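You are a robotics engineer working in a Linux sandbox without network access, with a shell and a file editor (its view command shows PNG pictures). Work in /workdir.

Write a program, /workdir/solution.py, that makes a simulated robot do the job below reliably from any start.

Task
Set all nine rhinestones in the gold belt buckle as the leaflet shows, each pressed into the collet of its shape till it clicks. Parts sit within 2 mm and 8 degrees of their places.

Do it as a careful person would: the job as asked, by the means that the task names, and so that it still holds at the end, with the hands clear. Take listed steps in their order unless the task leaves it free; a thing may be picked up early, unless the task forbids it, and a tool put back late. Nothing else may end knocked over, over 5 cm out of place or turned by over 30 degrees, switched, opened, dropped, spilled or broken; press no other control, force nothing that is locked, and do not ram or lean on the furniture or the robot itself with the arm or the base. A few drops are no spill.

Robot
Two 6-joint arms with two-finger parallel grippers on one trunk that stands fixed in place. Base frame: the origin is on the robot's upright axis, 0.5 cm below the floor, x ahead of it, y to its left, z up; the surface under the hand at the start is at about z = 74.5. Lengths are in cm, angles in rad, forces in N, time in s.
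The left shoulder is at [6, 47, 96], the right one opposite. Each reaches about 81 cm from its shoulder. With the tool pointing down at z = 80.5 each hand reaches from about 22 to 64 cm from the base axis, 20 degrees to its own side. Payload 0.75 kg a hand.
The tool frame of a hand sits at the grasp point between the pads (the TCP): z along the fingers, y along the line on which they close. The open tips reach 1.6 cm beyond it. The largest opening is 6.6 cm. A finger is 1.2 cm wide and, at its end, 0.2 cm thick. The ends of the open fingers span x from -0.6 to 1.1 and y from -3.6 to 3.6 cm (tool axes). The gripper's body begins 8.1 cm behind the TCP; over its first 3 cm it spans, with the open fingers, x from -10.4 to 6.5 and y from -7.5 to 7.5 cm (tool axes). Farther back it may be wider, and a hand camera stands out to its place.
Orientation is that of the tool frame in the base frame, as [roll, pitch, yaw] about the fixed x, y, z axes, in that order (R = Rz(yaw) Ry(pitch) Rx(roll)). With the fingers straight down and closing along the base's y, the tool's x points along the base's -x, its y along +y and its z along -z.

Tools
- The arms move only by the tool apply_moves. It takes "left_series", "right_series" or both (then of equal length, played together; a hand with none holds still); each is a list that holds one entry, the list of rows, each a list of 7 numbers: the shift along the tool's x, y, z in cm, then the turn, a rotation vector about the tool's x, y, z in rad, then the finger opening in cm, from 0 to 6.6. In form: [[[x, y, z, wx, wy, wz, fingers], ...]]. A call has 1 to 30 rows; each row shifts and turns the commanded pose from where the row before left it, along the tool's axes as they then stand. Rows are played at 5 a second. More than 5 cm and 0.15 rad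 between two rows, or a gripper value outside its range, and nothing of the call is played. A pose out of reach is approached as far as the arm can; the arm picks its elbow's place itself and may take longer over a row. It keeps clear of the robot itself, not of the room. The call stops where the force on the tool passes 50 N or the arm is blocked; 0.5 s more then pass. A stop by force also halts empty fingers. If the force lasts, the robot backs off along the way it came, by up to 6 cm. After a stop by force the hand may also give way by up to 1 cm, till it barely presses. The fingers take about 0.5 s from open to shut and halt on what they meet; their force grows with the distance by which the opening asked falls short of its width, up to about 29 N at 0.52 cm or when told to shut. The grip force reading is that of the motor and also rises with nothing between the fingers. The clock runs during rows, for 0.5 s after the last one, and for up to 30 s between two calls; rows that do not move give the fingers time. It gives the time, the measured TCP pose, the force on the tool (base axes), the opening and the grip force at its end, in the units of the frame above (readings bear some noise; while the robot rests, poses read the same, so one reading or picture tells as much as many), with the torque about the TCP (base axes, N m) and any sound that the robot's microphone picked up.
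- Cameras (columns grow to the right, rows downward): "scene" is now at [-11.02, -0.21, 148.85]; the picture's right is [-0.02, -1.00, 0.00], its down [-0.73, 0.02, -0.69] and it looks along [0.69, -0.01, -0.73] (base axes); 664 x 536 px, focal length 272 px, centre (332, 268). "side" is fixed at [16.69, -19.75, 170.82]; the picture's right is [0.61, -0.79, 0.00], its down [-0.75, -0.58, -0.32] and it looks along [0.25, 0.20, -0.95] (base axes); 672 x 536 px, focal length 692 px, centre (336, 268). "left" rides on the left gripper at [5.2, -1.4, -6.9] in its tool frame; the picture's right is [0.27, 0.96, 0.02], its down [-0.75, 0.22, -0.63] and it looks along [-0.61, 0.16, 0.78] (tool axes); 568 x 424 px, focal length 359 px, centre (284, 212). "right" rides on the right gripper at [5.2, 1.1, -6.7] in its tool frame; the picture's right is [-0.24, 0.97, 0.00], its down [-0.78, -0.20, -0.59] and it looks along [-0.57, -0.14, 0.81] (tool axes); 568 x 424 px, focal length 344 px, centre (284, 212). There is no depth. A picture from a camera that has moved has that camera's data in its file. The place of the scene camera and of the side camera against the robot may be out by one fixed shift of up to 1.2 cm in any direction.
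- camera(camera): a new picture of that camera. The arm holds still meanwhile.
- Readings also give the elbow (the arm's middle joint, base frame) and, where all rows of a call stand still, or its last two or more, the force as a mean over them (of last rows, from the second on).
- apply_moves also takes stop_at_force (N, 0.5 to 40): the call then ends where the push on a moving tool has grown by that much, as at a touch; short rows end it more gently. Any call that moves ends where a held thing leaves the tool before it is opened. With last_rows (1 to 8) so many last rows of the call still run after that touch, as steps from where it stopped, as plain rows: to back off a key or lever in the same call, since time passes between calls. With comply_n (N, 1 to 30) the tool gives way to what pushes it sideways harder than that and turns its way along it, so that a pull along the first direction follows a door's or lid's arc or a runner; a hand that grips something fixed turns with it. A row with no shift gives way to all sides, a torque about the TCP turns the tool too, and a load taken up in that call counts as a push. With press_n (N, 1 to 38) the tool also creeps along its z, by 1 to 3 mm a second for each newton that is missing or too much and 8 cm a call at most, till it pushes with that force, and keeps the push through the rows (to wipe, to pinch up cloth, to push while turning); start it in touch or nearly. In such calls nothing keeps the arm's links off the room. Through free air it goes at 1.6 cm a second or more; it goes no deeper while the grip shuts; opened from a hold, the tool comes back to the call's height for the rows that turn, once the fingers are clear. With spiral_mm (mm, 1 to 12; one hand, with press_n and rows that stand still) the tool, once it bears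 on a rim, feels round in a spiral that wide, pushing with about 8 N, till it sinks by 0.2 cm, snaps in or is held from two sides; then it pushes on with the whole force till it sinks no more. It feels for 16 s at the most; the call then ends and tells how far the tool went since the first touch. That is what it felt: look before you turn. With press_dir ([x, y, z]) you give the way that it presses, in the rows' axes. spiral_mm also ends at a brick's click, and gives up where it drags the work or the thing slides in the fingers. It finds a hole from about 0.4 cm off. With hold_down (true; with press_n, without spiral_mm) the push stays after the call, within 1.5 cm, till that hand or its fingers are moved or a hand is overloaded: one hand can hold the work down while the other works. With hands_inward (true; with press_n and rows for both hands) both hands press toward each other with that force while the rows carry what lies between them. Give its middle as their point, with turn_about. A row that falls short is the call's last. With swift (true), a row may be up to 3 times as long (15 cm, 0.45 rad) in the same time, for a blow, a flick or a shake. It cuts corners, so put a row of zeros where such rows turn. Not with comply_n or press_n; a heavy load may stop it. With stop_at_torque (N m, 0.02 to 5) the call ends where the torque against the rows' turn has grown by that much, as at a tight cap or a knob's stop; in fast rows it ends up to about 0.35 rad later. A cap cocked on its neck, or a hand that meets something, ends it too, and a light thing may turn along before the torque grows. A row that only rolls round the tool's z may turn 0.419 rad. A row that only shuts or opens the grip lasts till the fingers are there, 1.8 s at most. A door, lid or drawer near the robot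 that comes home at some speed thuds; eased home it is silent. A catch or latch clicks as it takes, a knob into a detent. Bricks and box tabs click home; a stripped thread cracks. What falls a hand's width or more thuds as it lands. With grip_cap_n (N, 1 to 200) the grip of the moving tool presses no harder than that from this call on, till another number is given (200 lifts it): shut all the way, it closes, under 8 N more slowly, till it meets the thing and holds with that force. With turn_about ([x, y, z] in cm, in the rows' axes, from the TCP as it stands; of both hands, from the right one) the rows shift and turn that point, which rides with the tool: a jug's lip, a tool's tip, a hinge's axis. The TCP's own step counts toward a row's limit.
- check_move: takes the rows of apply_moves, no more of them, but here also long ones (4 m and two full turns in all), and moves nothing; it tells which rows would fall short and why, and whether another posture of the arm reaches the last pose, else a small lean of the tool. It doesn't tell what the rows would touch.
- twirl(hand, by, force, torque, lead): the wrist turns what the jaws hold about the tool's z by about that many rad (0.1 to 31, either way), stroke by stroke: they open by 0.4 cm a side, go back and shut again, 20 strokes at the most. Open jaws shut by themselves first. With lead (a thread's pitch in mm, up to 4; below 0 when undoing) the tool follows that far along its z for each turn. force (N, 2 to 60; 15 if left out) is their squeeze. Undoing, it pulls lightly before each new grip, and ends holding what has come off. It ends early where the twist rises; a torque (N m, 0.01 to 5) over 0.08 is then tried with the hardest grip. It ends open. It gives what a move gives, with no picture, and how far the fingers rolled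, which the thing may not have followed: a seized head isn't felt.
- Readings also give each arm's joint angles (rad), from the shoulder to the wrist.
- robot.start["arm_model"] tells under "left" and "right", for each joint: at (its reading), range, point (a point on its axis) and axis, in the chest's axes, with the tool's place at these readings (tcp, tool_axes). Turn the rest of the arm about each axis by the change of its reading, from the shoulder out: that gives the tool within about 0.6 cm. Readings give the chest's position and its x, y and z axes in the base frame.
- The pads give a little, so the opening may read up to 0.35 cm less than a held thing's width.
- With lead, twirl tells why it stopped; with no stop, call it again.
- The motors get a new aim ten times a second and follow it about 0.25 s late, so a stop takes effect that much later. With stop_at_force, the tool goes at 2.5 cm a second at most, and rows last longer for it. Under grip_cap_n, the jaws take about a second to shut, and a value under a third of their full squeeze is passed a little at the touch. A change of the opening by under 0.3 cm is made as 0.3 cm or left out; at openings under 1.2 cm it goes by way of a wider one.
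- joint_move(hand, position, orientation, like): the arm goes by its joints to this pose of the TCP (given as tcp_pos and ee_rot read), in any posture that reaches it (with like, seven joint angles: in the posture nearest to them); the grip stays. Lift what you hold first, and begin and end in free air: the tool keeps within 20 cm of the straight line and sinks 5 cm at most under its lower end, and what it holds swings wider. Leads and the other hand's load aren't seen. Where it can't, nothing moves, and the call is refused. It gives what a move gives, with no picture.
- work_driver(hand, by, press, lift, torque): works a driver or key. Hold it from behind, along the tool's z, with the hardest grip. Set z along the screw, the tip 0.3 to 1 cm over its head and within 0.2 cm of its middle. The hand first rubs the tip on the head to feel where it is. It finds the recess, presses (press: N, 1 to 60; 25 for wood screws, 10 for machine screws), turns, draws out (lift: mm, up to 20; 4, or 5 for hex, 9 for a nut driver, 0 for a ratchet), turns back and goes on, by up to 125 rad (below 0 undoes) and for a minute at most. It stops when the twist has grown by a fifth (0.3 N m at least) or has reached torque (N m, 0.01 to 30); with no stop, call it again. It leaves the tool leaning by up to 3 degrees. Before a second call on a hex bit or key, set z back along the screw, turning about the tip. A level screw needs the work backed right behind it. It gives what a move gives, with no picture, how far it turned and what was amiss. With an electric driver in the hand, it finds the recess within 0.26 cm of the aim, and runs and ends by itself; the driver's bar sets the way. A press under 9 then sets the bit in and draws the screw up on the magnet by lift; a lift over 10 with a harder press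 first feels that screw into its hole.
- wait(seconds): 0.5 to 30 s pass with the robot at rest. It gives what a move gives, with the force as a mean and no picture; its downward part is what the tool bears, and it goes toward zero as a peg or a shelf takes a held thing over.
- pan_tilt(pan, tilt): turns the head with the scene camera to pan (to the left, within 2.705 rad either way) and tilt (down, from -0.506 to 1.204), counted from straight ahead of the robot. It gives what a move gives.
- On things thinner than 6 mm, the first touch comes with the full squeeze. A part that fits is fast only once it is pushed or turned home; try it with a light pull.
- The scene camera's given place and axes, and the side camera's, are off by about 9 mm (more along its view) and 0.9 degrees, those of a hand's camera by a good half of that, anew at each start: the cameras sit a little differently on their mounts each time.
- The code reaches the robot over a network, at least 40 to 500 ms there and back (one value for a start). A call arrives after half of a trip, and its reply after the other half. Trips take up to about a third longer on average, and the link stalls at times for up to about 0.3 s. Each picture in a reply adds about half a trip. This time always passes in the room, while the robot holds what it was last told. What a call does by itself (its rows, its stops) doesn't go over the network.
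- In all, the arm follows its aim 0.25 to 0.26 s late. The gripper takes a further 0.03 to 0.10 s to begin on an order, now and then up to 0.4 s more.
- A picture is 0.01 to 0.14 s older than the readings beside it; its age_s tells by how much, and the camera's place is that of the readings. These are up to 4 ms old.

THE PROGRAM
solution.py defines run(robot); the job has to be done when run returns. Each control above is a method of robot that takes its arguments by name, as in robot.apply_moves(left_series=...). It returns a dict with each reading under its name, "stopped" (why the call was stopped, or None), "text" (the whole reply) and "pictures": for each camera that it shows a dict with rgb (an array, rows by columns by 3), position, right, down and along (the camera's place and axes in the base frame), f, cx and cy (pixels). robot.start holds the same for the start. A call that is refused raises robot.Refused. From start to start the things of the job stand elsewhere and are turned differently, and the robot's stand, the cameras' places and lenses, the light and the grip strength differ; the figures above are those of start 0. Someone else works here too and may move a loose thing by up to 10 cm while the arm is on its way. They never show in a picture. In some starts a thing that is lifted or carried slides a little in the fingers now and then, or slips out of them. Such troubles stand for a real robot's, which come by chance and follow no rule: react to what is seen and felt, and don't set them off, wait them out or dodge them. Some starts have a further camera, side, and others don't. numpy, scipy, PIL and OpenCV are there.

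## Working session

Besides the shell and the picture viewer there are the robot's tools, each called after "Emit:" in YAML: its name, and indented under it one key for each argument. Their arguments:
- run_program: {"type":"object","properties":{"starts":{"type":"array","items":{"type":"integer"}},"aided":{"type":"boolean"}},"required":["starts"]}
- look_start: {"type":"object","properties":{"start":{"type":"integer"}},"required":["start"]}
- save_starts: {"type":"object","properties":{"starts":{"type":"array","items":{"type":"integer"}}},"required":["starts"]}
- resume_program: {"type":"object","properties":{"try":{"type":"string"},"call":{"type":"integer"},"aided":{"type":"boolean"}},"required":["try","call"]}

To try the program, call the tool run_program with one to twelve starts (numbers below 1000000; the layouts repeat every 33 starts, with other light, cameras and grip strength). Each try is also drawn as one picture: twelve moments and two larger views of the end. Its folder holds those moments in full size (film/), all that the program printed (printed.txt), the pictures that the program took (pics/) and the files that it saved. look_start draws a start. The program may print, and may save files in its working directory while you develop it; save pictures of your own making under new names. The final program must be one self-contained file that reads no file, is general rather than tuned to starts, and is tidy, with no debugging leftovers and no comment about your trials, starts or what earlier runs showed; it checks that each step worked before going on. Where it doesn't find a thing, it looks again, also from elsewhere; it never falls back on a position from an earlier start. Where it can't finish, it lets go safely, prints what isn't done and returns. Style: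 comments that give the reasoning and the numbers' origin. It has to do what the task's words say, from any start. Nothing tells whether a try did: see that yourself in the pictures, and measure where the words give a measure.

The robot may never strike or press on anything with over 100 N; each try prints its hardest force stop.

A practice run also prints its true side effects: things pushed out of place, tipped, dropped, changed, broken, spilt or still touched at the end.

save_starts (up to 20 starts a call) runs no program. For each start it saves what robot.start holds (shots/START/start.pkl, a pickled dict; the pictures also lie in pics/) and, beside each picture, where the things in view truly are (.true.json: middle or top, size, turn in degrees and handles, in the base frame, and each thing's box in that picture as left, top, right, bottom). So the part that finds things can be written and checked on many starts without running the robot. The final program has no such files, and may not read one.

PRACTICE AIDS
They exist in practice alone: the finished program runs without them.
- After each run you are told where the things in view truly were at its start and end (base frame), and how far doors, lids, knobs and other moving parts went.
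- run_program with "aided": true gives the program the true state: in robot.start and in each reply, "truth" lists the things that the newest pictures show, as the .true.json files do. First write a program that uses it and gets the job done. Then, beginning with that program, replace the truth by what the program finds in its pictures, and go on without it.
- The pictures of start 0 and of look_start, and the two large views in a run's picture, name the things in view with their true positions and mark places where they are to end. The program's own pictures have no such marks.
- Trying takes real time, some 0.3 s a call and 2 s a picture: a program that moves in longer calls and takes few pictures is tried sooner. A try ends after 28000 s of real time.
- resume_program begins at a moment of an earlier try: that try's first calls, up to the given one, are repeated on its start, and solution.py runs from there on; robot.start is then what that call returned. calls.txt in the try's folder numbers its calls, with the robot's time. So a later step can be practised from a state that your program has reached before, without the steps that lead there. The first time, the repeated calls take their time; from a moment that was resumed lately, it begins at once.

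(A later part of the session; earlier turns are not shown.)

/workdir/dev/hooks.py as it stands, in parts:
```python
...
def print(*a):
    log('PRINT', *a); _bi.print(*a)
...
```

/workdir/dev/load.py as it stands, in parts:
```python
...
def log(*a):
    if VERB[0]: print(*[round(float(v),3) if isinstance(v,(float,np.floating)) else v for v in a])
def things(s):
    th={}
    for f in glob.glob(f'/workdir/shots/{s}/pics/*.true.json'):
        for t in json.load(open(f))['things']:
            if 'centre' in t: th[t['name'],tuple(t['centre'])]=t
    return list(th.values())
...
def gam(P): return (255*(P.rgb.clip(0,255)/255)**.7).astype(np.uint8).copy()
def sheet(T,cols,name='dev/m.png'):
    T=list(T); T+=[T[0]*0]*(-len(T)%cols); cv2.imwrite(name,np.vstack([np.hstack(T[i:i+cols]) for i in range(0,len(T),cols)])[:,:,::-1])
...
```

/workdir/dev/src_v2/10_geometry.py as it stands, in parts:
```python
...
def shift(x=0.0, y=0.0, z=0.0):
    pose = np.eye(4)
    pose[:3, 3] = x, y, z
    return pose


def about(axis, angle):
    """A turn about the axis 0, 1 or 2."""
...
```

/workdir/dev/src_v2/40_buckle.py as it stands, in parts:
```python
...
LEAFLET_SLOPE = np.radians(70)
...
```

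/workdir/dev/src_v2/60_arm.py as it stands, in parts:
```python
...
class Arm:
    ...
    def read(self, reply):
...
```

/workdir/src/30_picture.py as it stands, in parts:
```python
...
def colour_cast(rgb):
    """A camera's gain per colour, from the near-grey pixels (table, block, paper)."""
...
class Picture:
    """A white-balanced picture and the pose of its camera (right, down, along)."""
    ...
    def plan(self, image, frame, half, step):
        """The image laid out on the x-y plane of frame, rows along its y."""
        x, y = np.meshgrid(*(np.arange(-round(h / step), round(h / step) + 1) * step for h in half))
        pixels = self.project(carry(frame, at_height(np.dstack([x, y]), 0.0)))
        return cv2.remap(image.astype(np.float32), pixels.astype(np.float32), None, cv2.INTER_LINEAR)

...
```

```bash
cd /workdir && cat dev/load.py dev/feas.py; ls runs runs/016* | head -60; ls shots | head -30
```

```text
import glob,pickle,json,time,sys,os
for f in sorted(glob.glob('/workdir/src/*.py')): exec(compile(open(f).read(),f,'exec'))
np.set_printoptions(precision=3,suppress=True,linewidth=200)
VERB=[0]
def log(*a):
    if VERB[0]: print(*[round(float(v),3) if isinstance(v,(float,np.floating)) else v for v in a])
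def things(s):
    th={}
    for f in glob.glob(f'/workdir/shots/{s}/pics/*.true.json'):
        for t in json.load(open(f))['things']:
            if 'centre' in t: th[t['name'],tuple(t['centre'])]=t
    return list(th.values())
class Run:
    def __init__(s,name):
        s.dir=glob.glob(f'/workdir/runs/{name}')[0]; s.L=pickle.load(open(s.dir+'/log.pkl','rb'))
        f=sorted([x for x in glob.glob(s.dir+'/pics/*.png') if x.endswith(('left.png','right.png')) and '/000_' not in x],key=lambda x:int(os.path.basename(x).split('_')[0]))
        f=f[len(f)-len(s.L['photos']):]; s.ph={p['call']:dict(p,file=x) for p,x in zip(s.L['photos'],f)}
        s.buckle,s.scale,s.leaflet=s.L['bench']; s.fits=s.L['fits']
    def picture(s,call):
        p=s.ph[call]; arm=Arm.__new__(Arm); arm.side=p['side']; arm.offsets,arm.mount,_=s.L['arms'][arm.side]; arm.joints=p['joints']; arm.opening=p['opening']; arm.casts=[p['cast']]*5; arm.clicked=False
        data=dict(p['data'],rgb=cv2.imread(p['file'])[:,:,::-1])
        arm.robot=type('R',(),dict(camera=staticmethod(lambda camera:dict(pictures={camera:data}))))
        P=arm.photograph(); P.call=call; P.tool=arm.tool; return P
def dev_photo(*a): pass
def gam(P): return (255*(P.rgb.clip(0,255)/255)**.7).astype(np.uint8).copy()
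def sheet(T,cols,name='dev/m.png'):
    T=list(T); T+=[T[0]*0]*(-len(T)%cols); cv2.imwrite(name,np.vstack([np.hstack(T[i:i+cols]) for i in range(0,len(T),cols)])[:,:,::-1])
KN={k.name:k for k in KINDS}
def tile(P,kind,pose,scale,o,text,N=300,half=2.3,extra=None):
    uv=P.project(carry(pose,MIDDLE)); w=P.pixels_per_cm(pose[:3,3])*half; sc=N/(2*w)
    im=cv2.warpAffine(gam(P),np.array([[1/sc,0,uv[0]-w],[0,1/sc,uv[1]-w]]),(N,N),flags=cv2.INTER_CUBIC|cv2.WARP_INVERSE_MAP)
    cv2.polylines(im,[cv2.convexHull(((P.project(carry(pose,kind.corners*scale))-uv+w)*sc*16).astype(np.int32))],True,(0,255,255),1,cv2.LINE_AA,4)
    if o is not None:
        for q in (o-uv+w)*sc: cv2.circle(im,tuple(int(v*16) for v in q),14,(255,255,255),-1,cv2.LINE_AA,4)
    cv2.putText(im,f'{P.call} {text}',(2,14),0,.5,(0,255,0),1); return im
def dev_sight(*a): pass
def dev_fit(*a): pass
exec(open('dev/load.py').read())
R=Run('010_start6')
def fake(s):
    th=things(s); st=pickle.load(open(f'shots/{s}/start.pkl','rb')); d=st['pictures']['scene']; P=Picture(d,colour_cast(d['rgb']))
    b=[t for t in th if 'buckle' in t['name']]; l=[t for t in th if t['name']=='leaflet' and abs(t['centre'][1])<30]
    stones=[t for t in th if 'rhinestone' in t['name']]; tb=np.median(sorted(t['foot_top_z'][0] for t in stones)[:5])
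    if b: b=b[0]; sc=b['size'][0]/16.25; B=shift(*b['centre'][:2],tb+2.7*sc)@about(2,np.radians(b['yaw']))
    else: sc=1.03; B=spot_buckle(P,tb+2.78)
    if l: l=l[0]; F=shift(*l['centre'][:2],B[2,3]-2.7)@about(2,np.radians(l['yaw']))@shift(y=-l['size'][1]/2)
    else: F=spot_leaflet(P,B)
    job=Job.__new__(Job); job.arms=[]
    for side in SHOULDER:
        a=Arm.__new__(Arm); a.side=side; a.offsets=np.zeros(6); a.mount=R.L['arms'][side][1]; a.parked=True; a.joints=a.solve(shift(30, 0.9 * SHOULDER[side][1], 105) @ pointing(np.pi, 0)); job.arms.append(a)
        a.opening=a.grip=6.6; a.reset_aim=lambda:None; a.through=lambda c,a=a:setattr(a,'joints',c[-1])
    job.photograph=lambda arm:arm.tool@arm.mount
    job.bench=Bench(B,F); job.bench.scale=sc
    for t in stones:
        k=[k for k in KINDS if k.name in t['name']][0]
        S=Stone(k,np.zeros(3)); S.pose=shift(*t['centre'][:2],t['centre'][2]-.61)@about(2,np.radians(t['yaw'])); S.measured=True; job.bench.loose.append(S)
    return job
if __name__=='__main__':
  for s in map(int,sys.argv[1:]):
    job=fake(s); bench=job.bench; o=[]; t0=time.time(); pr=[]
    for kind in KINDS:
        for S in sorted([S for S in bench.loose if S.kind is kind],key=lambda S:apart(S.middle,bench.centre)):
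            arm=job.nearest_arm(S.middle); tag=f"{kind.name}{S.middle[:2].round()}"
            try:
                a=unit(S.middle-job.look_at(arm,S.middle,14,stone=S)[:3,3]); b=unit(S.middle-job.look_at(arm,S.middle,14,1.0,a,S)[:3,3]); v=np.degrees(np.arccos([-a[2],a@b])).round()
                if v[0]>20 or v[1]<45: o.append(f'{tag} views {v}')
                p=plan_setting(bench,job.arms,S)
                if p[0]>3:
                    spot=bench.relay_spot(S); t=time.time(); c,arm,g,turn=min((plan_relay(bench,a,S,spot) for a in job.arms),key=lambda p:p[0]); t=time.time()-t
                    l=f"{tag} direct {p[0]:.1f} relay {c:.1f} {arm.side} roll {np.degrees(np.arcsin(g.tool[2,1])):.0f} lean {np.degrees(np.arcsin(g.tool[2,0])):.0f} gap {bench.clearance(g.tool,g.opening,S):.2f} room {leeway(arm.solve(g.tool)):.2f} spare {g.opening-g.width:.2f} tip {carry(g.tool,low_corner(g.tool))-S.pose[:3,3]} {t:.0f}s"
                    o.append(l); job.go(arm,arm.over(g.tool,HOVER),g.opening)
                    S.pose=shift(*spot)@about(2,yaw_of(turn@inverse(g.tool)@S.pose)); p=plan_setting(bench,job.arms,S); o[-1]+=f' then {p[0]:.1f}'
                arm=p[1]; job.go(arm,arm.over(p[2].tool,HOVER),p[2].opening); bench.loose.remove(S); seat=bench.collet(p[3])@about(2,p[4])@shift(z=PROUD)
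                job.go(arm,arm.over(seat@inverse(S.pose)@p[2].tool,HOVER),2); S.pose=seat; c,arm,turn=plan_pressing(bench,job.arms,S); pr.append(round(float(c),1)); bench.filled[p[3]]=S
            except Setback as e: o.append(f'{tag} SETBACK {e}')
    print(s,f'{bench.buckle[:2,3].round()} press {pr} {time.time()-t0:.0f}s',*o,sep='\n    ',flush=True)
runs:
001_start0
003_start1
004_start6
004_start9
005_start6
005_start9
006_start6
007_start6
008_start9
009_start6
010_start6
011_start6
012_start6
013_start6
014_start6
015_start6
016_start16
016_start3
016_start7
016_start8
017_start1
017_start11
017_start12
017_start2
017_start5
017_start9

runs/016_start16:
calls.txt
film
film.png
log.pkl
log.txt
pics
printed.txt
solution.py
tiles0.png
tiles1.png
tiles2.png

runs/016_start3:
calls.txt
film
film.png
log.pkl
log.txt
pics
printed.txt
solution.py
tiles0.png
tiles1.png
tiles2.png

runs/016_start7:
calls.txt
film
film.png
log.pkl
log.txt
0
1
10
11
12
13
14
15
16
17
18
19
2
3
4
5
6
7
8
9
```

View /workdir/start0/pics/000_side.png

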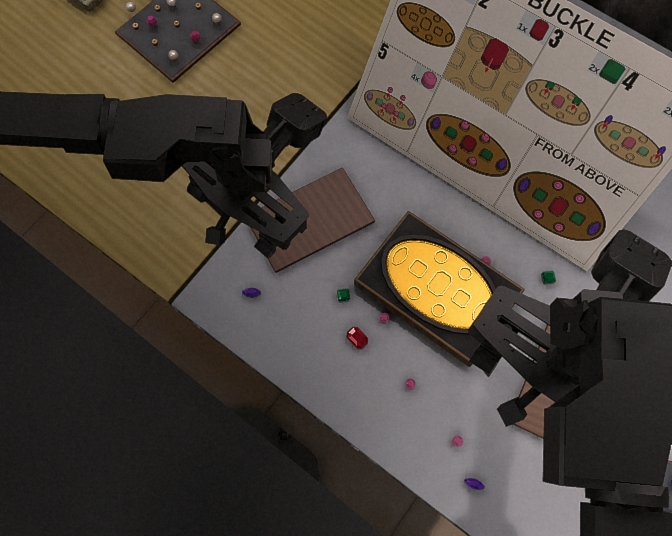

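```bash
cd /workdir && grep -l "pop" runs/*/log.txt; grep -B6 -A2 "pop" runs/016*/log.txt | grep -vE "settle|fit_buckle" | cut -c1-220 | head -50; echo; grep -h "PRINT" runs/016*/log.txt | sed 's/^\[[0-9]*\]//' | sort | uniq -c; python3 - <<'E'
exec(open('dev/load.py').read())
for t in things(3): print(t['name'],t['centre'],t['size'],t.get('yaw'),{k:v for k,v in t.items() if k not in('name','centre','size','yaw','box','tilt','foot_top_z')})
E
```

```text
runs/016_start7/log.txt
runs/016_start7/log.txt-[314] measure square green [41.64 13.36 77.48] tilt 0.0 misfit 0.473 | err [-0.46 -0.14 -0.02] -1.2 true tilt 6
runs/016_start7/log.txt-[314] direct 1.207 left (3.519, 0) lean 24.0
runs/016_start7/log.txt-[318] before square green [41.67 13.39 77.48] tilt 0.0 misfit 0.41 | err [-0.43 -0.11 -0.02] -0.7 true tilt 6
runs/016_start7/log.txt:[321] TEXT heard: pop
runs/016_start7/log.txt-[321] gripped 1.6 1.711 [ 0.1   -0.051  0.25 ] [-3.42  4.21  3.05] [-0.9    0.852  1.208  0.363  1.307  0.888]

      1  PRINT Not done: 1 of the pointed purple stones
      1  PRINT Not done: 1 of the square green stones
      1  PRINT Not done: 2 of the pointed purple stones
      1  PRINT Not done: 3 of the round pink stones
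      1  PRINT Not done: 4 of the round pink stones
      4  PRINT Trying again: a finger met something beside the stone
     10  PRINT Trying again: the fingers didn't shut on the stone
      1  PRINT Trying again: the left arm stopped: stopped in row 2 (left hand): the force on the tool passed its limit at 52 N (the readings are from after the stop); the commanded pose is now the measured one
      1  PRINT Trying again: the left arm stopped: stopped in row 5 (left hand): the held thing left the tool; the commanded pose is now the measured one
      7  PRINT Trying again: the pointed purple stone didn't click
      2  PRINT Trying again: the pointed purple stone isn't where it was
      3  PRINT Trying again: the round pink stone didn't click
      1  PRINT Trying again: the round pink stone isn't where it was
      2  PRINT Trying again: what looked like a square green stone shows another shape
oblong red rhinestone [39.9, 11.7, 73.8] [2.1, 3.1, 1.2] -74.0 {}
square green rhinestone [62.7, -21.3, 73.8] [1.7, 1.7, 1.2] -163.0 {}
square green rhinestone [37.5, -6.1, 73.8] [1.7, 1.7, 1.2] -159.0 {}
pointed purple rhinestone [60.1, 0.5, 73.8] [1.3, 2.6, 1.2] -18.0 {}
pointed purple rhinestone [41.5, 6.2, 73.8] [1.3, 2.6, 1.2] 17.0 {}
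round pink rhinestone [37.4, 0.2, 73.8] [1.4, 1.4, 1.2] 1.0 {}
round pink rhinestone [53.5, -12.9, 74.9] [1.4, 1.4, 1.2] -164.0 {}
round pink rhinestone [44.7, -26.2, 73.8] [1.4, 1.4, 1.2] -158.0 {}
round pink rhinestone [31.2, -5.6, 73.8] [1.4, 1.4, 1.2] -30.0 {}
gold belt buckle [50.3, 2.1, 75.9] [16.4, 9.9, 0.7] -84.0 {}
stone board [50.7, 19.9, 73.7] [10.9, 16.9, 1.0] -95.0 {}
stone board [55.0, -15.0, 73.7] [10.9, 16.9, 1.0] -84.0 {}
faceted pink bead [43.8, -38.7, 74.9] [1.8, 1.8, 1.5] -130.0 {}
round cream bead [40.5, -42.5, 74.8] [1.6, 1.6, 1.3] -130.0 {}
bead board [45.9, -43.7, 73.7] [10.6, 15.5, 1.0] -130.0 {}
gold spacer bead [44.2, -45.6, 74.6] [1.5, 1.5, 0.9] -130.0 {}
```

```bash
cd /workdir && rm -f dev/m.png; python3 - <<'E'
exec(open('dev/load.py').read())
T=[]
for s in range(20):
    try: st=pickle.load(open(f'shots/{s}/start.pkl','rb'))
    except Exception as e: continue
    th=things(s); l=[t for t in th if t['name']=='leaflet' and abs(t['centre'][1])<30]
    d=st['pictures'].get('side') or st['pictures']['scene']; P=Picture(d,colour_cast(d['rgb']))
    if not l: print(s,'no leaflet'); continue
    l=l[0]; F=shift(*l['centre'][:2],l['foot_top_z'][0])@about(2,np.radians(l['yaw']))@shift(y=-l['size'][1]/2)@about(0,LEAFLET_SLOPE)@shift(0,15,0)
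    im=np.dstack([P.plan(gam(P)[...,c],F,(22,16),0.125) for c in range(3)])[::-1].astype(np.uint8).copy(); cv2.putText(im,str(s),(2,16),0,.6,(0,255,0),2); T.append(im)
sheet(T,5)
E
```

```text
0 no leaflet
1 no leaflet
3 no leaflet
4 no leaflet
5 no leaflet
7 no leaflet
10 no leaflet
12 no leaflet
14 no leaflet
16 no leaflet
17 no leaflet
18 no leaflet
```

View /workdir/dev/m.png

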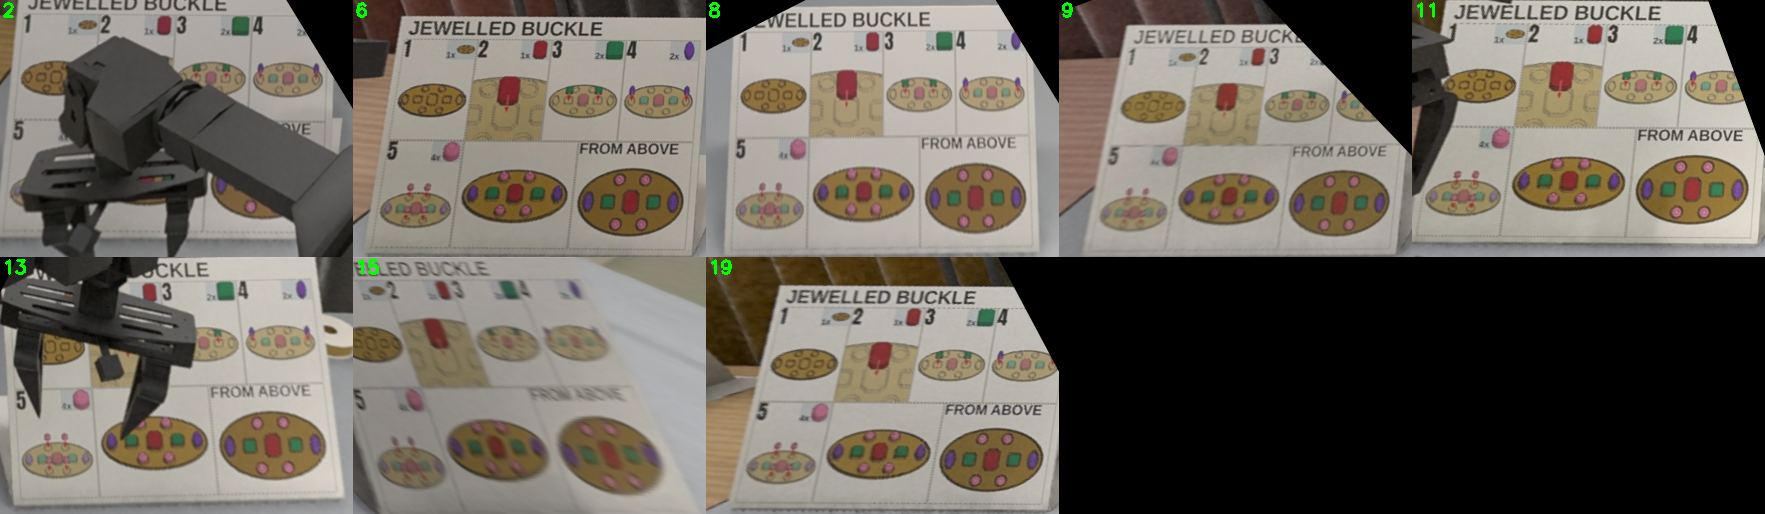

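```bash
cd /workdir && grep -B7 "a finger met" runs/016*/log.txt | cut -c1-200; python3 - <<'E'
exec(open('dev/load.py').read())
import re
F=[]
for d in glob.glob('runs/01[67]_*'):
    L=pickle.load(open(d+'/log.pkl','rb')); o={x[0]:x for x in L['orders']}
    f=[]
    for l in open(d+'/log.txt'):
        m=re.match(r'\[(\d+)\]   settle (\d) \[(.*?)\]',l)
        if m: f.append([int(m[2]),*map(float,m[3].split()),*o[int(m[1])][4]])
    f=np.array(f); big=f[(f[:,3]>.3)]
    print(d,len(f),'fz pct',np.percentile(f[:,6],[1,50,90,99]).round(1),'miss z pct',np.percentile(f[:,3],[1,50,90,99]).round(2),[(round(b[3],2),round(b[6])) for b in big.tolist()][:14])
E
```

```text
runs/016_start3/log.txt-[347] relay left [(np.float64(111.1), array([ 5.52,  0.94,  0.09, -0.33,  0.17,  0.83])), (np.float64(110.9), array([ 5.63,  0.95, -0.04, -0.24,  0.21,  0.85])), (np.float64(11
runs/016_start3/log.txt-[347] relay right [(np.float64(28.2), array([-0.19,  0.57,  0.65, -0.49,  0.58,  0.89])), (np.float64(52.3), array([ 3.02, -0.52, -0.74,  0.15,  0.35,  0.83])), (np.float64(56.
runs/016_start3/log.txt-[352]   settle 0 [-0.111 -0.184 -0.367] [ 2.  8. -7. -2.  0.  4.]
runs/016_start3/log.txt-[353]   settle 1 [ 0.045  0.075 -0.034] [  3.  10. -21.   5.  10.  -6.]
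runs/016_start3/log.txt-[355]   settle 0 [0.189 0.102 0.391] [  3.  10. -21.   5.  10.  -6.]
runs/016_start3/log.txt-[356]   settle 1 [ 0.209 -0.01   0.489] [ 2.  6. -2.  9. -7. -1.]
runs/016_start3/log.txt-[357]   settle 2 [0.168 0.013 0.424] [ 4. 13. -6. 12.  0. -0.]
runs/016_start3/log.txt:[357] PRINT Trying again: a finger met something beside the stone
--
runs/016_start3/log.txt-[448] relay right [(np.float64(34.1), array([-0.26,  0.43,  0.75, -0.5 ,  0.6 ,  0.9 ])), (np.float64(59.1), array([ 4.41, -0.8 ,  0.51,  0.5 ,  0.6 ,  0.45])), (np.float64(34.
runs/016_start3/log.txt-[451]   settle 0 [-0.488 -0.104 -0.801] [ 5. 13. -4. -4.  4. 12.]
runs/016_start3/log.txt-[452]   settle 1 [-0.018  0.034 -0.204] [  1.  12. -21.   6.   8.   0.]
runs/016_start3/log.txt-[453]   settle 2 [-0.066  0.067 -0.078] [ 1.  5. -9. 13. -2. -7.]
runs/016_start3/log.txt-[455]   settle 0 [0.147 0.111 0.432] [ 1.  5. -9. 13. -2. -7.]
runs/016_start3/log.txt-[456]   settle 1 [ 0.193 -0.031  0.357] [ 1.  8. -4. 12. -4. -9.]
runs/016_start3/log.txt-[457]   settle 2 [ 0.265 -0.007  0.42 ] [  3.   9.   3.   8. -10.  -4.]
runs/016_start3/log.txt:[457] PRINT Trying again: a finger met something beside the stone
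--
runs/016_start3/log.txt-[528] relay left [(np.float64(111.3), array([ 5.57,  0.94,  0.12, -0.31,  0.17,  0.74])), (np.float64(111.0), array([ 5.62,  0.94, -0.02, -0.23,  0.2 ,  0.86])), (np.float64(11
runs/016_start3/log.txt-[528] relay right [(np.float64(39.1), array([-0.26,  0.43,  0.75, -0.5 ,  0.6 ,  0.82])), (np.float64(42.3), array([ 2.9 , -0.45, -0.73,  0.47,  0.6 ,  0.45])), (np.float64(109
runs/016_start3/log.txt-[531]   settle 0 [-0.385  0.128 -0.625] [  2.  13. -11.  24.   7. -19.]
runs/016_start3/log.txt-[532]   settle 1 [ 0.008 -0.033 -0.12 ] [ -1.   5.  -7.  18.  -3. -13.]
runs/016_start3/log.txt-[534]   settle 0 [0.25  0.097 0.437] [ -1.   5.  -7.  18.  -3. -13.]
runs/016_start3/log.txt-[535]   settle 1 [ 0.258 -0.071  0.36 ] [  0.   6.  -1.  13.   1. -11.]
runs/016_start3/log.txt-[536]   settle 2 [ 0.189 -0.1    0.422] [  3.   8.   2.  13.   1. -11.]
runs/016_start3/log.txt:[536] PRINT Trying again: a finger met something beside the stone
--
runs/016_start3/log.txt-[582] relay left [(np.float64(110.6), array([ 5.5 ,  0.94,  0.07, -0.23,  0.2 ,  0.83])), (np.float64(110.7), array([ 5.62,  0.94, -0.03, -0.24,  0.18,  0.9 ])), (np.float64(11
runs/016_start3/log.txt-[582] relay right [(np.float64(37.7), array([-0.19,  0.58,  0.65, -0.5 ,  0.6 ,  0.85])), (np.float64(59.6), array([ 4.48, -0.72,  0.56,  0.5 ,  0.6 ,  0.45])), (np.float64(39.
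runs/016_start3/log.txt-[585]   settle 0 [-0.032  0.072 -0.168] [ 3.  7. -6. -4. -6.  6.]
runs/016_start3/log.txt-[586]   settle 1 [-0.048 -0.025  0.021] [ 2.  4. -7.  7.  0.  7.]
runs/016_start3/log.txt-[588]   settle 0 [0.077 0.248 0.542] [ 2.  4. -7.  7.  0.  7.]
runs/016_start3/log.txt-[589]   settle 1 [ 0.247 -0.099  0.449] [ 0.  7. -2.  4. -1.  8.]
runs/016_start3/log.txt-[590]   settle 2 [ 0.18  -0.088  0.483] [ 3. 13. -1.  1. -2.  9.]
runs/016_start3/log.txt:[590] PRINT Trying again: a finger met something beside the stone
runs/016_start3 195 fz pct [0.6 1.2 4.1 6.7] miss z pct [-0.64  0.    0.27  0.49] [(0.82, 6), (0.39, 4), (0.49, 5), (0.42, 6), (0.41, 3), (0.32, 5), (0.31, 6), (0.33, 4), (0.32, 6), (0.43, 4), (0.36, 5), (0.42, 6), (0.44, 4), (0.36, 5)]
runs/016_start8 215 fz pct [0.1 0.8 1.4 4.6] miss z pct [-0.25 -0.    0.08  0.17] []
runs/016_start16 202 fz pct [0.2 0.9 1.4 4.8] miss z pct [-0.27  0.    0.08  0.3 ] [(0.34, 5), (0.3, 1), (0.48, 5)]
runs/017_start9 164 fz pct [ 0.7  1.4  9.6 34.1] miss z pct [-1.04  0.01  0.21  0.87] [(1.07, 1), (1.55, 31), (0.74, 32), (0.75, 34), (0.69, 34), (0.61, 34), (0.59, 36), (0.64, 34)]
runs/017_start2 164 fz pct [ 0.8  1.4  4.3 30.6] miss z pct [-0.72  0.01  0.17  1.56] [(0.87, 17), (0.64, 8), (1.26, 22), (1.25, 36), (0.4, 3), (1.59, 23), (1.56, 30), (1.56, 31)]
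runs/017_start12 163 fz pct [ 0.7  1.4 10.7 25.2] miss z pct [-0.83  0.    0.26  0.37] [(0.75, 13), (0.33, 10), (0.31, 19), (0.31, 24), (0.34, 9), (0.34, 16), (0.33, 25), (0.33, 11), (0.33, 20), (0.31, 25), (0.38, 14), (0.37, 24), (0.33, 32)]
runs/017_start11 153 fz pct [ 0.7  1.4  3.9 13.3] miss z pct [-0.51  0.01  0.15  0.55] [(1.01, 1), (0.34, 4), (0.32, 8), (0.79, 9)]
runs/016_start7 315 fz pct [ 0.4  1.3  8.1 18.5] miss z pct [-1.07  0.02  0.2   0.38] [(0.5, 6), (0.48, 9), (0.41, 14), (0.36, 17), (0.34, 19), (0.35, 19), (0.34, 3), (0.31, 6), (0.3, 8), (0.31, 4), (0.38, 7), (0.37, 10), (0.34, 6), (0.31, 8)]
runs/017_start1 175 fz pct [0.6 1.4 2.8 7. ] miss z pct [-0.46 -0.02  0.13  0.25] [(0.49, 5), (0.45, 9)]
runs/017_start5 189 fz pct [ 0.8  1.3  3.7 10.6] miss z pct [-0.82  0.01  0.16  0.45] [(0.37, 1), (1.03, 1), (1.04, 1), (0.33, 5), (0.32, 12), (0.33, 15)]
```

```bash
cd /workdir && for r in 015_start6 016_start8 016_start3 016_start16 016_start7; do echo $r; grep -A1 "landed" runs/$r/log.txt | grep -v '^--' | paste - - | cut -c1-170 | head -14; done
```

```text
015_start6
016_start8
[122] landed [0.044 0.049 0.034] [-3.78 -4.73  1.46]	[123]   TRUE [0.18 0.06 0.31] yaw 0.1 tilt 1 [77.4, 78.6]
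[189] landed [-0.042 -0.017  0.079] [-5.74 -5.8   1.82]	[190]   TRUE [ 0.11 -0.01  0.41] yaw -0.4 tilt 1 [77.5, 78.8]
[236] landed [0.028 0.021 0.118] [-4.65 -6.08  2.05]	[237]   TRUE [0.1  0.07 0.41] yaw 3.8 tilt 1 [77.5, 78.7]
[274] landed [ 0.065  0.    -0.038] [-5.29 -5.18  1.08]	[275]   TRUE [ 0.35 -0.06  0.51] yaw -2.9 tilt 5 [77.5, 78.9]
[315] landed [0.093 0.065 0.107] [-7.17 -5.7   2.85]	[316]   TRUE [0.18 0.13 0.41] yaw 0.5 tilt 1 [77.5, 78.8]
[363] landed [ 0.007 -0.092 -0.002] [-6.23  5.7   1.78]	[364]   TRUE [ 0.07 -0.11  0.21] yaw 3.6 tilt 3 [77.3, 78.6]
[410] landed [0.046 0.09  0.179] [-4.33 -5.44  1.97]	[411]   TRUE [0.05 0.1  0.51] yaw 0.8 tilt 2 [77.5, 78.8]
[461] landed [0.018 0.005 0.038] [-4.12 -5.43  1.31]	[462]   TRUE [0.12 0.05 0.31] yaw -0.9 tilt 1 [77.4, 78.6]
[533] landed [ 0.059  0.047 -0.016] [-4.15 -5.48  1.72]	[534]   TRUE [ 0.18 -0.02  0.31] yaw -3.5 tilt 6 [77.3, 78.7]
[575] landed [0.001 0.031 0.025] [-5.59 -6.04  1.24]	[576]   TRUE [0.18 0.02 0.41] yaw -0.9 tilt 2 [77.5, 78.7]
[618] landed [-0.003  0.065  0.044] [-6.07 -6.49  1.31]	[619]   TRUE [0.08 0.12 0.41] yaw 1.1 tilt 3 [77.5, 78.8]
[665] landed [0.079 0.01  0.045] [-6.36  4.42  1.73]	[666]   TRUE [ 0.12 -0.04  0.31] yaw 1.1 tilt 1 [77.4, 78.6]
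[731] landed [0.067 0.033 0.098] [-6.53 -6.45  2.57]	[732]   TRUE [0.12 0.06 0.31] yaw 2.1 tilt 1 [77.4, 78.7]
[791] landed [0.082 0.03  0.181] [-4.34 -4.48  1.69]	[792]   TRUE [0.12 0.06 0.51] yaw -4.9 tilt 1 [77.5, 78.8]
016_start3
[108] landed [ 0.044 -0.044  0.152] [-5.71  5.32  1.9 ]	[109]   TRUE [0.23 0.1  0.35] yaw -0.3 tilt 1 [76.2, 77.4]
[154] landed [0.064 0.061 0.041] [-4.61 -5.84  2.15]	[155]   TRUE [0.24 0.14 0.35] yaw -0.2 tilt 1 [76.2, 77.4]
[222] landed [-0.028 -0.031 -0.062] [-3.73  3.94  1.05]	[223]   TRUE [0.24 0.03 0.25] yaw -1.4 tilt 4 [76.0, 77.4]
[264] landed [-0.013 -0.068  0.117] [-5.51  4.44  3.48]	[265]   TRUE [0.27 0.05 0.35] yaw -0.5 tilt 0 [76.1, 77.4]
[315] landed [ 0.005 -0.064  0.055] [-4.76  4.64  2.  ]	[316]   TRUE [0.3  0.12 0.25] yaw 0.5 tilt 1 [76.1, 77.4]
[618] landed [ 0.047 -0.039  0.049] [-3.82  4.35  1.65]	[619]   TRUE [0.32 0.05 0.35] yaw -0.4 tilt 1 [76.1, 77.4]
[693] landed [-0.026  0.017 -0.029] [-5.91 -6.91  2.07]	[694]   TRUE [0.26 0.18 0.25] yaw -1.6 tilt 1 [76.1, 77.4]
[757] landed [-0.045 -0.019  0.007] [-3.98  4.64  0.92]	[758]   TRUE [0.23 0.17 0.25] yaw -0.1 tilt 1 [76.0, 77.3]
[803] landed [ 0.024 -0.041 -0.046] [-4.94 -5.79  1.22]	[804]   TRUE [0.22 0.05 0.15] yaw -0.5 tilt 1 [76.0, 77.3]
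[846] landed [ 0.084 -0.039  0.091] [-6.18  4.85  3.06]	[847]   TRUE [0.34 0.04 0.35] yaw 0.2 tilt 1 [76.2, 77.4]
[892] landed [ 0.044 -0.012  0.001] [-5.48 -5.16  1.4 ]	[893]   TRUE [0.22 0.15 0.25] yaw 0.3 tilt 1 [76.1, 77.3]
016_start16
[104] landed [0.032 0.001 0.007] [-5.66  4.8   2.53]	[105]   TRUE [-0.47 -0.17  0.16] yaw -0.7 tilt 1 [76.5, 77.8]
[180] landed [ 0.    -0.067  0.043] [-5.68  4.78  2.38]	[181]   TRUE [-0.42 -0.27  0.16] yaw -0.3 tilt 1 [76.6, 77.9]
[222] landed [ 0.041 -0.     0.013] [-4.95 -6.9   1.35]	[223]   TRUE [-0.41 -0.22  0.16] yaw 0.0 tilt 1 [76.6, 77.9]
[264] landed [ 0.122 -0.196  0.366] [-4.25  3.81  5.1 ]	[265]   TRUE [-0.09 -0.33  0.36] yaw -11.3 tilt 3 [76.8, 78.1]
[306] landed [0.219 0.109 0.202] [-4.85 -5.55  1.91]	[307]   TRUE [-0.28 -0.08  0.36] yaw 0.3 tilt 1 [76.8, 78.1]
[378] landed [ 0.026 -0.008 -0.007] [-3.96 -5.32  0.81]	[379]   TRUE [-0.45 -0.21  0.16] yaw -0.2 tilt 1 [76.5, 77.8]
[447] landed [ 0.033 -0.048 -0.039] [-5.61  5.11  1.51]	[448]   TRUE [-0.38 -0.19  0.16] yaw 3.1 tilt 1 [76.5, 77.8]
[501] landed [0.056 0.131 0.041] [-4.81  4.22  0.78]	[502]   TRUE [-0.43 -0.13  0.16] yaw -1.7 tilt 1 [76.6, 77.9]
[553] landed [ 0.14  -0.043  0.037] [-6.48  5.21  2.31]	[554]   TRUE [-0.33 -0.23  0.16] yaw -0.7 tilt 1 [76.5, 77.8]
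[624] landed [ 0.063 -0.118 -0.036] [-5.77  5.03  0.7 ]	[625]   TRUE [-0.43 -0.33  0.06] yaw 1.3 tilt 2 [76.5, 77.8]
[682] landed [ 0.069 -0.014 -0.027] [-2.82  3.93  1.06]	[683]   TRUE [-0.44 -0.23  0.06] yaw -0.7 tilt 1 [76.5, 77.8]
[709] landed [ 0.02  -0.061  0.02 ] [-5.1   3.16  0.94]	[710]   TRUE [-0.43 -0.23  0.16] yaw 5.3 tilt 1 [76.5, 77.8]
[815] landed [-0.031  0.066 -0.089] [-3.45  5.63  1.02]	[816]   TRUE [-0.54 -0.13  0.06] yaw 1.3 tilt 1 [76.4, 77.7]
[842] landed [-0.093 -0.041 -0.161] [-5.21  3.17  1.09]	[843]   TRUE [-0.53 -0.23 -0.14] yaw -0.7 tilt 0 [76.3, 77.6]
016_start7
[105] landed [ 0.024 -0.04   0.037] [-5.1   4.19  2.13]	[106]   TRUE [0.44 0.1  0.28] yaw 0.5 tilt 1 [76.6, 77.9]
[163] landed [ 0.039 -0.049 -0.029] [-2.28  2.43  1.83]	[164]   TRUE [0.42 0.03 0.18] yaw 0.5 tilt 1 [76.6, 77.9]
[205] landed [-0.026 -0.083  0.01 ] [-3.43  2.97  2.63]	[206]   TRUE [0.4  0.09 0.28] yaw 0.4 tilt 1 [76.6, 77.9]
[247] landed [-0.024 -0.05  -0.052] [-3.71  4.05  1.43]	[248]   TRUE [0.39 0.1  0.18] yaw 0.6 tilt 1 [76.6, 77.8]
[288] landed [ 0.125 -0.074  0.461] [-7.74  7.97 15.71]	[289]   TRUE [0.51 0.14 0.78] yaw -0.4 tilt 4 [77.1, 78.5]
[327] landed [ 0.127 -0.105  0.348] [-4.63  5.31  6.03]	[328]   TRUE [0.61 0.04 0.78] yaw 0.6 tilt 4 [77.1, 78.5]
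[375] landed [ 0.151 -0.066  0.7  ] [-10.76  11.13  22.48]	[376]   TRUE [0.51 0.04 0.88] yaw -0.4 tilt 174 [77.2, 78.6]
[451] landed [ 0.093 -0.146  0.496] [-9.7   9.73 21.1 ]	[452]   TRUE [0.51 0.04 0.88] yaw -0.4 tilt 4 [77.2, 78.6]
[477] landed [ 0.106 -0.125  0.459] [-6.05  6.    9.9 ]	[478]   TRUE [ 0.31 -0.06  0.88] yaw -1.4 tilt 5 [77.2, 78.6]
[522] landed [ 0.145 -0.16   0.456] [-7.34  7.31 15.05]	[523]   TRUE [ 0.41 -0.06  0.88] yaw -0.4 tilt 5 [77.2, 78.6]
[548] landed [0.149 0.169 0.415] [-2.94 -5.34  5.67]	[549]   TRUE [0.56 0.26 0.58] yaw 1.6 tilt 4 [76.9, 78.3]
[602] landed [ 0.133 -0.031  0.103] [-4.75  3.37  4.02]	[603]   TRUE [0.54 0.16 0.18] yaw 1.6 tilt 5 [76.5, 78.0]
[642] landed [-0.097  0.004 -0.141] [-3.26  2.4   0.79]	[643]   TRUE [0.34 0.06 0.08] yaw 0.6 tilt 1 [76.4, 77.7]
[713] landed [-0.018 -0.054 -0.081] [-3.31  2.3   0.89]	[714]   TRUE [ 0.34  0.06 -0.02] yaw -1.4 tilt 1 [76.4, 77.6]
```

```bash
cd /workdir && awk -F'[][]' '$2>=236 && $2<=345' runs/016_start7/log.txt | grep -vE "settle|fit_buckle|lying|moved in|slid |calibrated|noted|relay " | cut -c1-200; grep -h "heard" runs/*/log.txt | sed 's/^\[[0-9]*\]//' | cut -c1-80 | sort | uniq -c
```

```text
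[236] before square green [29.73  8.77 74.33] tilt 0.0 misfit 0.578 | err [-0.37 -0.03 -0.07] 0.3 true tilt 0
[239] gripped 1.6 1.711 [ 0.09  -0.007  0.021] [-1.87  2.16  1.96] [-0.963  0.694  1.597 -0.112  0.896 -0.888]
[243] held square green [43.76  7.68 78.23] tilt 0.3 misfit 0.458 | err [-0.44 -0.12  0.03] 0.1 true tilt 1
[247] landed [-0.024 -0.05  -0.052] [-3.71  4.05  1.43]
[248]   TRUE [0.39 0.1  0.18] yaw 0.6 tilt 1 [76.6, 77.8]
[250] == advance square green [43.893  7.853 77.112] t 671.0
[254] measure square green [43.81  7.76 77.09] tilt 22.2 misfit 0.217 | err [-0.49 -0.24 -0.11] -4.6 true tilt 0
[254] in collet 0.1 -0.105 0.072 [86.064 22.219]
[257] before square green [43.94  7.86 77.08] tilt 22.2 misfit 1.429 | err [-0.36 -0.14 -0.12] -5.6 true tilt 0
[259] gripped 2.2 1.985 [ 0.111 -0.016  0.019] [-2.81  2.54  1.74] [-0.801  0.902  1.077 -0.004  1.144  0.677]
[265] == advance square green [30.444  8.903 74.921] t 709.8
[269] measure square green [30.61  9.08 74.31] tilt 0.0 misfit 0.323 | err [-0.39 -0.02 -0.09] -0.4 true tilt 0
[269] direct 0.025 left (3.519, 0) lean 6.0
[274] before square green [30.62  9.08 74.32] tilt 0.0 misfit 0.493 | err [-0.38 -0.02 -0.08] -0.5 true tilt 0
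[276] gripped 1.6 1.711 [-0.054 -0.032  0.037] [-2.3   2.87  1.11] [-0.936  0.655  1.677 -0.148  0.783 -1.617]
[281] held square green [43.94  7.86 78.22] tilt 0.1 misfit 0.918 | err [-0.46 -0.14 -0.08] -0.4 true tilt 0
[288] landed [ 0.125 -0.074  0.461] [-7.74  7.97 15.71]
[289]   TRUE [0.51 0.14 0.78] yaw -0.4 tilt 4 [77.1, 78.5]
[291] == advance square green [44.015  7.784 77.623] t 772.7
[295] measure square green [44.39  7.97 77.55] tilt 22.7 misfit 0.264 | err [-0.41 -0.13 -0.05] 2.3 true tilt 22
[295] in collet -0.008 0.49 0.53 [92.948 22.717]
[299] before square green [44.34  8.   77.55] tilt 22.7 misfit 0.524 | err [-0.46 -0.1  -0.05] 1.4 true tilt 22
[303] gripped 1.61 1.89 [-0.021  0.045 -0.027] [-4.06  3.76  0.71] [-0.792  0.869  1.127 -0.01   1.111  2.026]
[310] == advance square green [41.498 13.383 76.963] t 821.1
[314] measure square green [41.64 13.36 77.48] tilt 0.0 misfit 0.473 | err [-0.46 -0.14 -0.02] -1.2 true tilt 6
[314] direct 1.207 left (3.519, 0) lean 24.0
[318] before square green [41.67 13.39 77.48] tilt 0.0 misfit 0.41 | err [-0.43 -0.11 -0.02] -0.7 true tilt 6
[321] TEXT heard: pop
[321] gripped 1.6 1.711 [ 0.1   -0.051  0.25 ] [-3.42  4.21  3.05] [-0.9    0.852  1.208  0.363  1.307  0.888]
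[325] held square green [43.8   7.84 78.13] tilt 0.1 misfit 0.512 | err [-0.5  -0.16 -0.27] -0.8 true tilt 3
[327] landed [ 0.127 -0.105  0.348] [-4.63  5.31  6.03]
[328]   TRUE [0.61 0.04 0.78] yaw 0.6 tilt 4 [77.1, 78.5]
[330] == advance square green [44.012  7.752 77.516] t 866.5
[335] measure square green [44.33  7.53 77.57] tilt 69.3 misfit 0.691 | err [-0.47 -0.37 -0.03] -4.5 true tilt 24
[335] in collet 0.347 0.39 0.59 [85.079 69.265]
[340] before square green [44.4   7.64 77.57] tilt 69.3 misfit 1.109 | err [-0.4  -0.26 -0.03] -5.1 true tilt 24
[344] gripped 1.69 1.958 [0.042 0.135 0.106] [-3.81 -5.76  4.54] [0.826 1.04  0.97  0.724 0.688 1.896]
      1  TEXT heard: pop
     27  TEXT heard: snap
      1  TEXT left joints allow a turn about the tool's z of: [0.524, -5.411] | heard: s
      1  TEXT left joints allow a turn about the tool's z of: [1.047, -4.887] | heard: s
      1  TEXT left joints allow a turn about the tool's z of: [5.061, -0.873] | heard: s
      1  TEXT right joints allow a turn about the tool's z of: [5.061, -1.047] | heard: 
      1  TEXT right joints allow a turn about the tool's z of: [5.236, -0.873] | heard: 
      1  TEXT right joints allow a turn about the tool's z of: [5.585, -0.349] | heard: 
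      1  TEXT right joints allow a turn about the tool's z of: [5.585, -0.524] | heard: 
      1  corner [-0.322 -0.044  1.167] ['stopped', 'text', 't', 'chest position', 'chest
```

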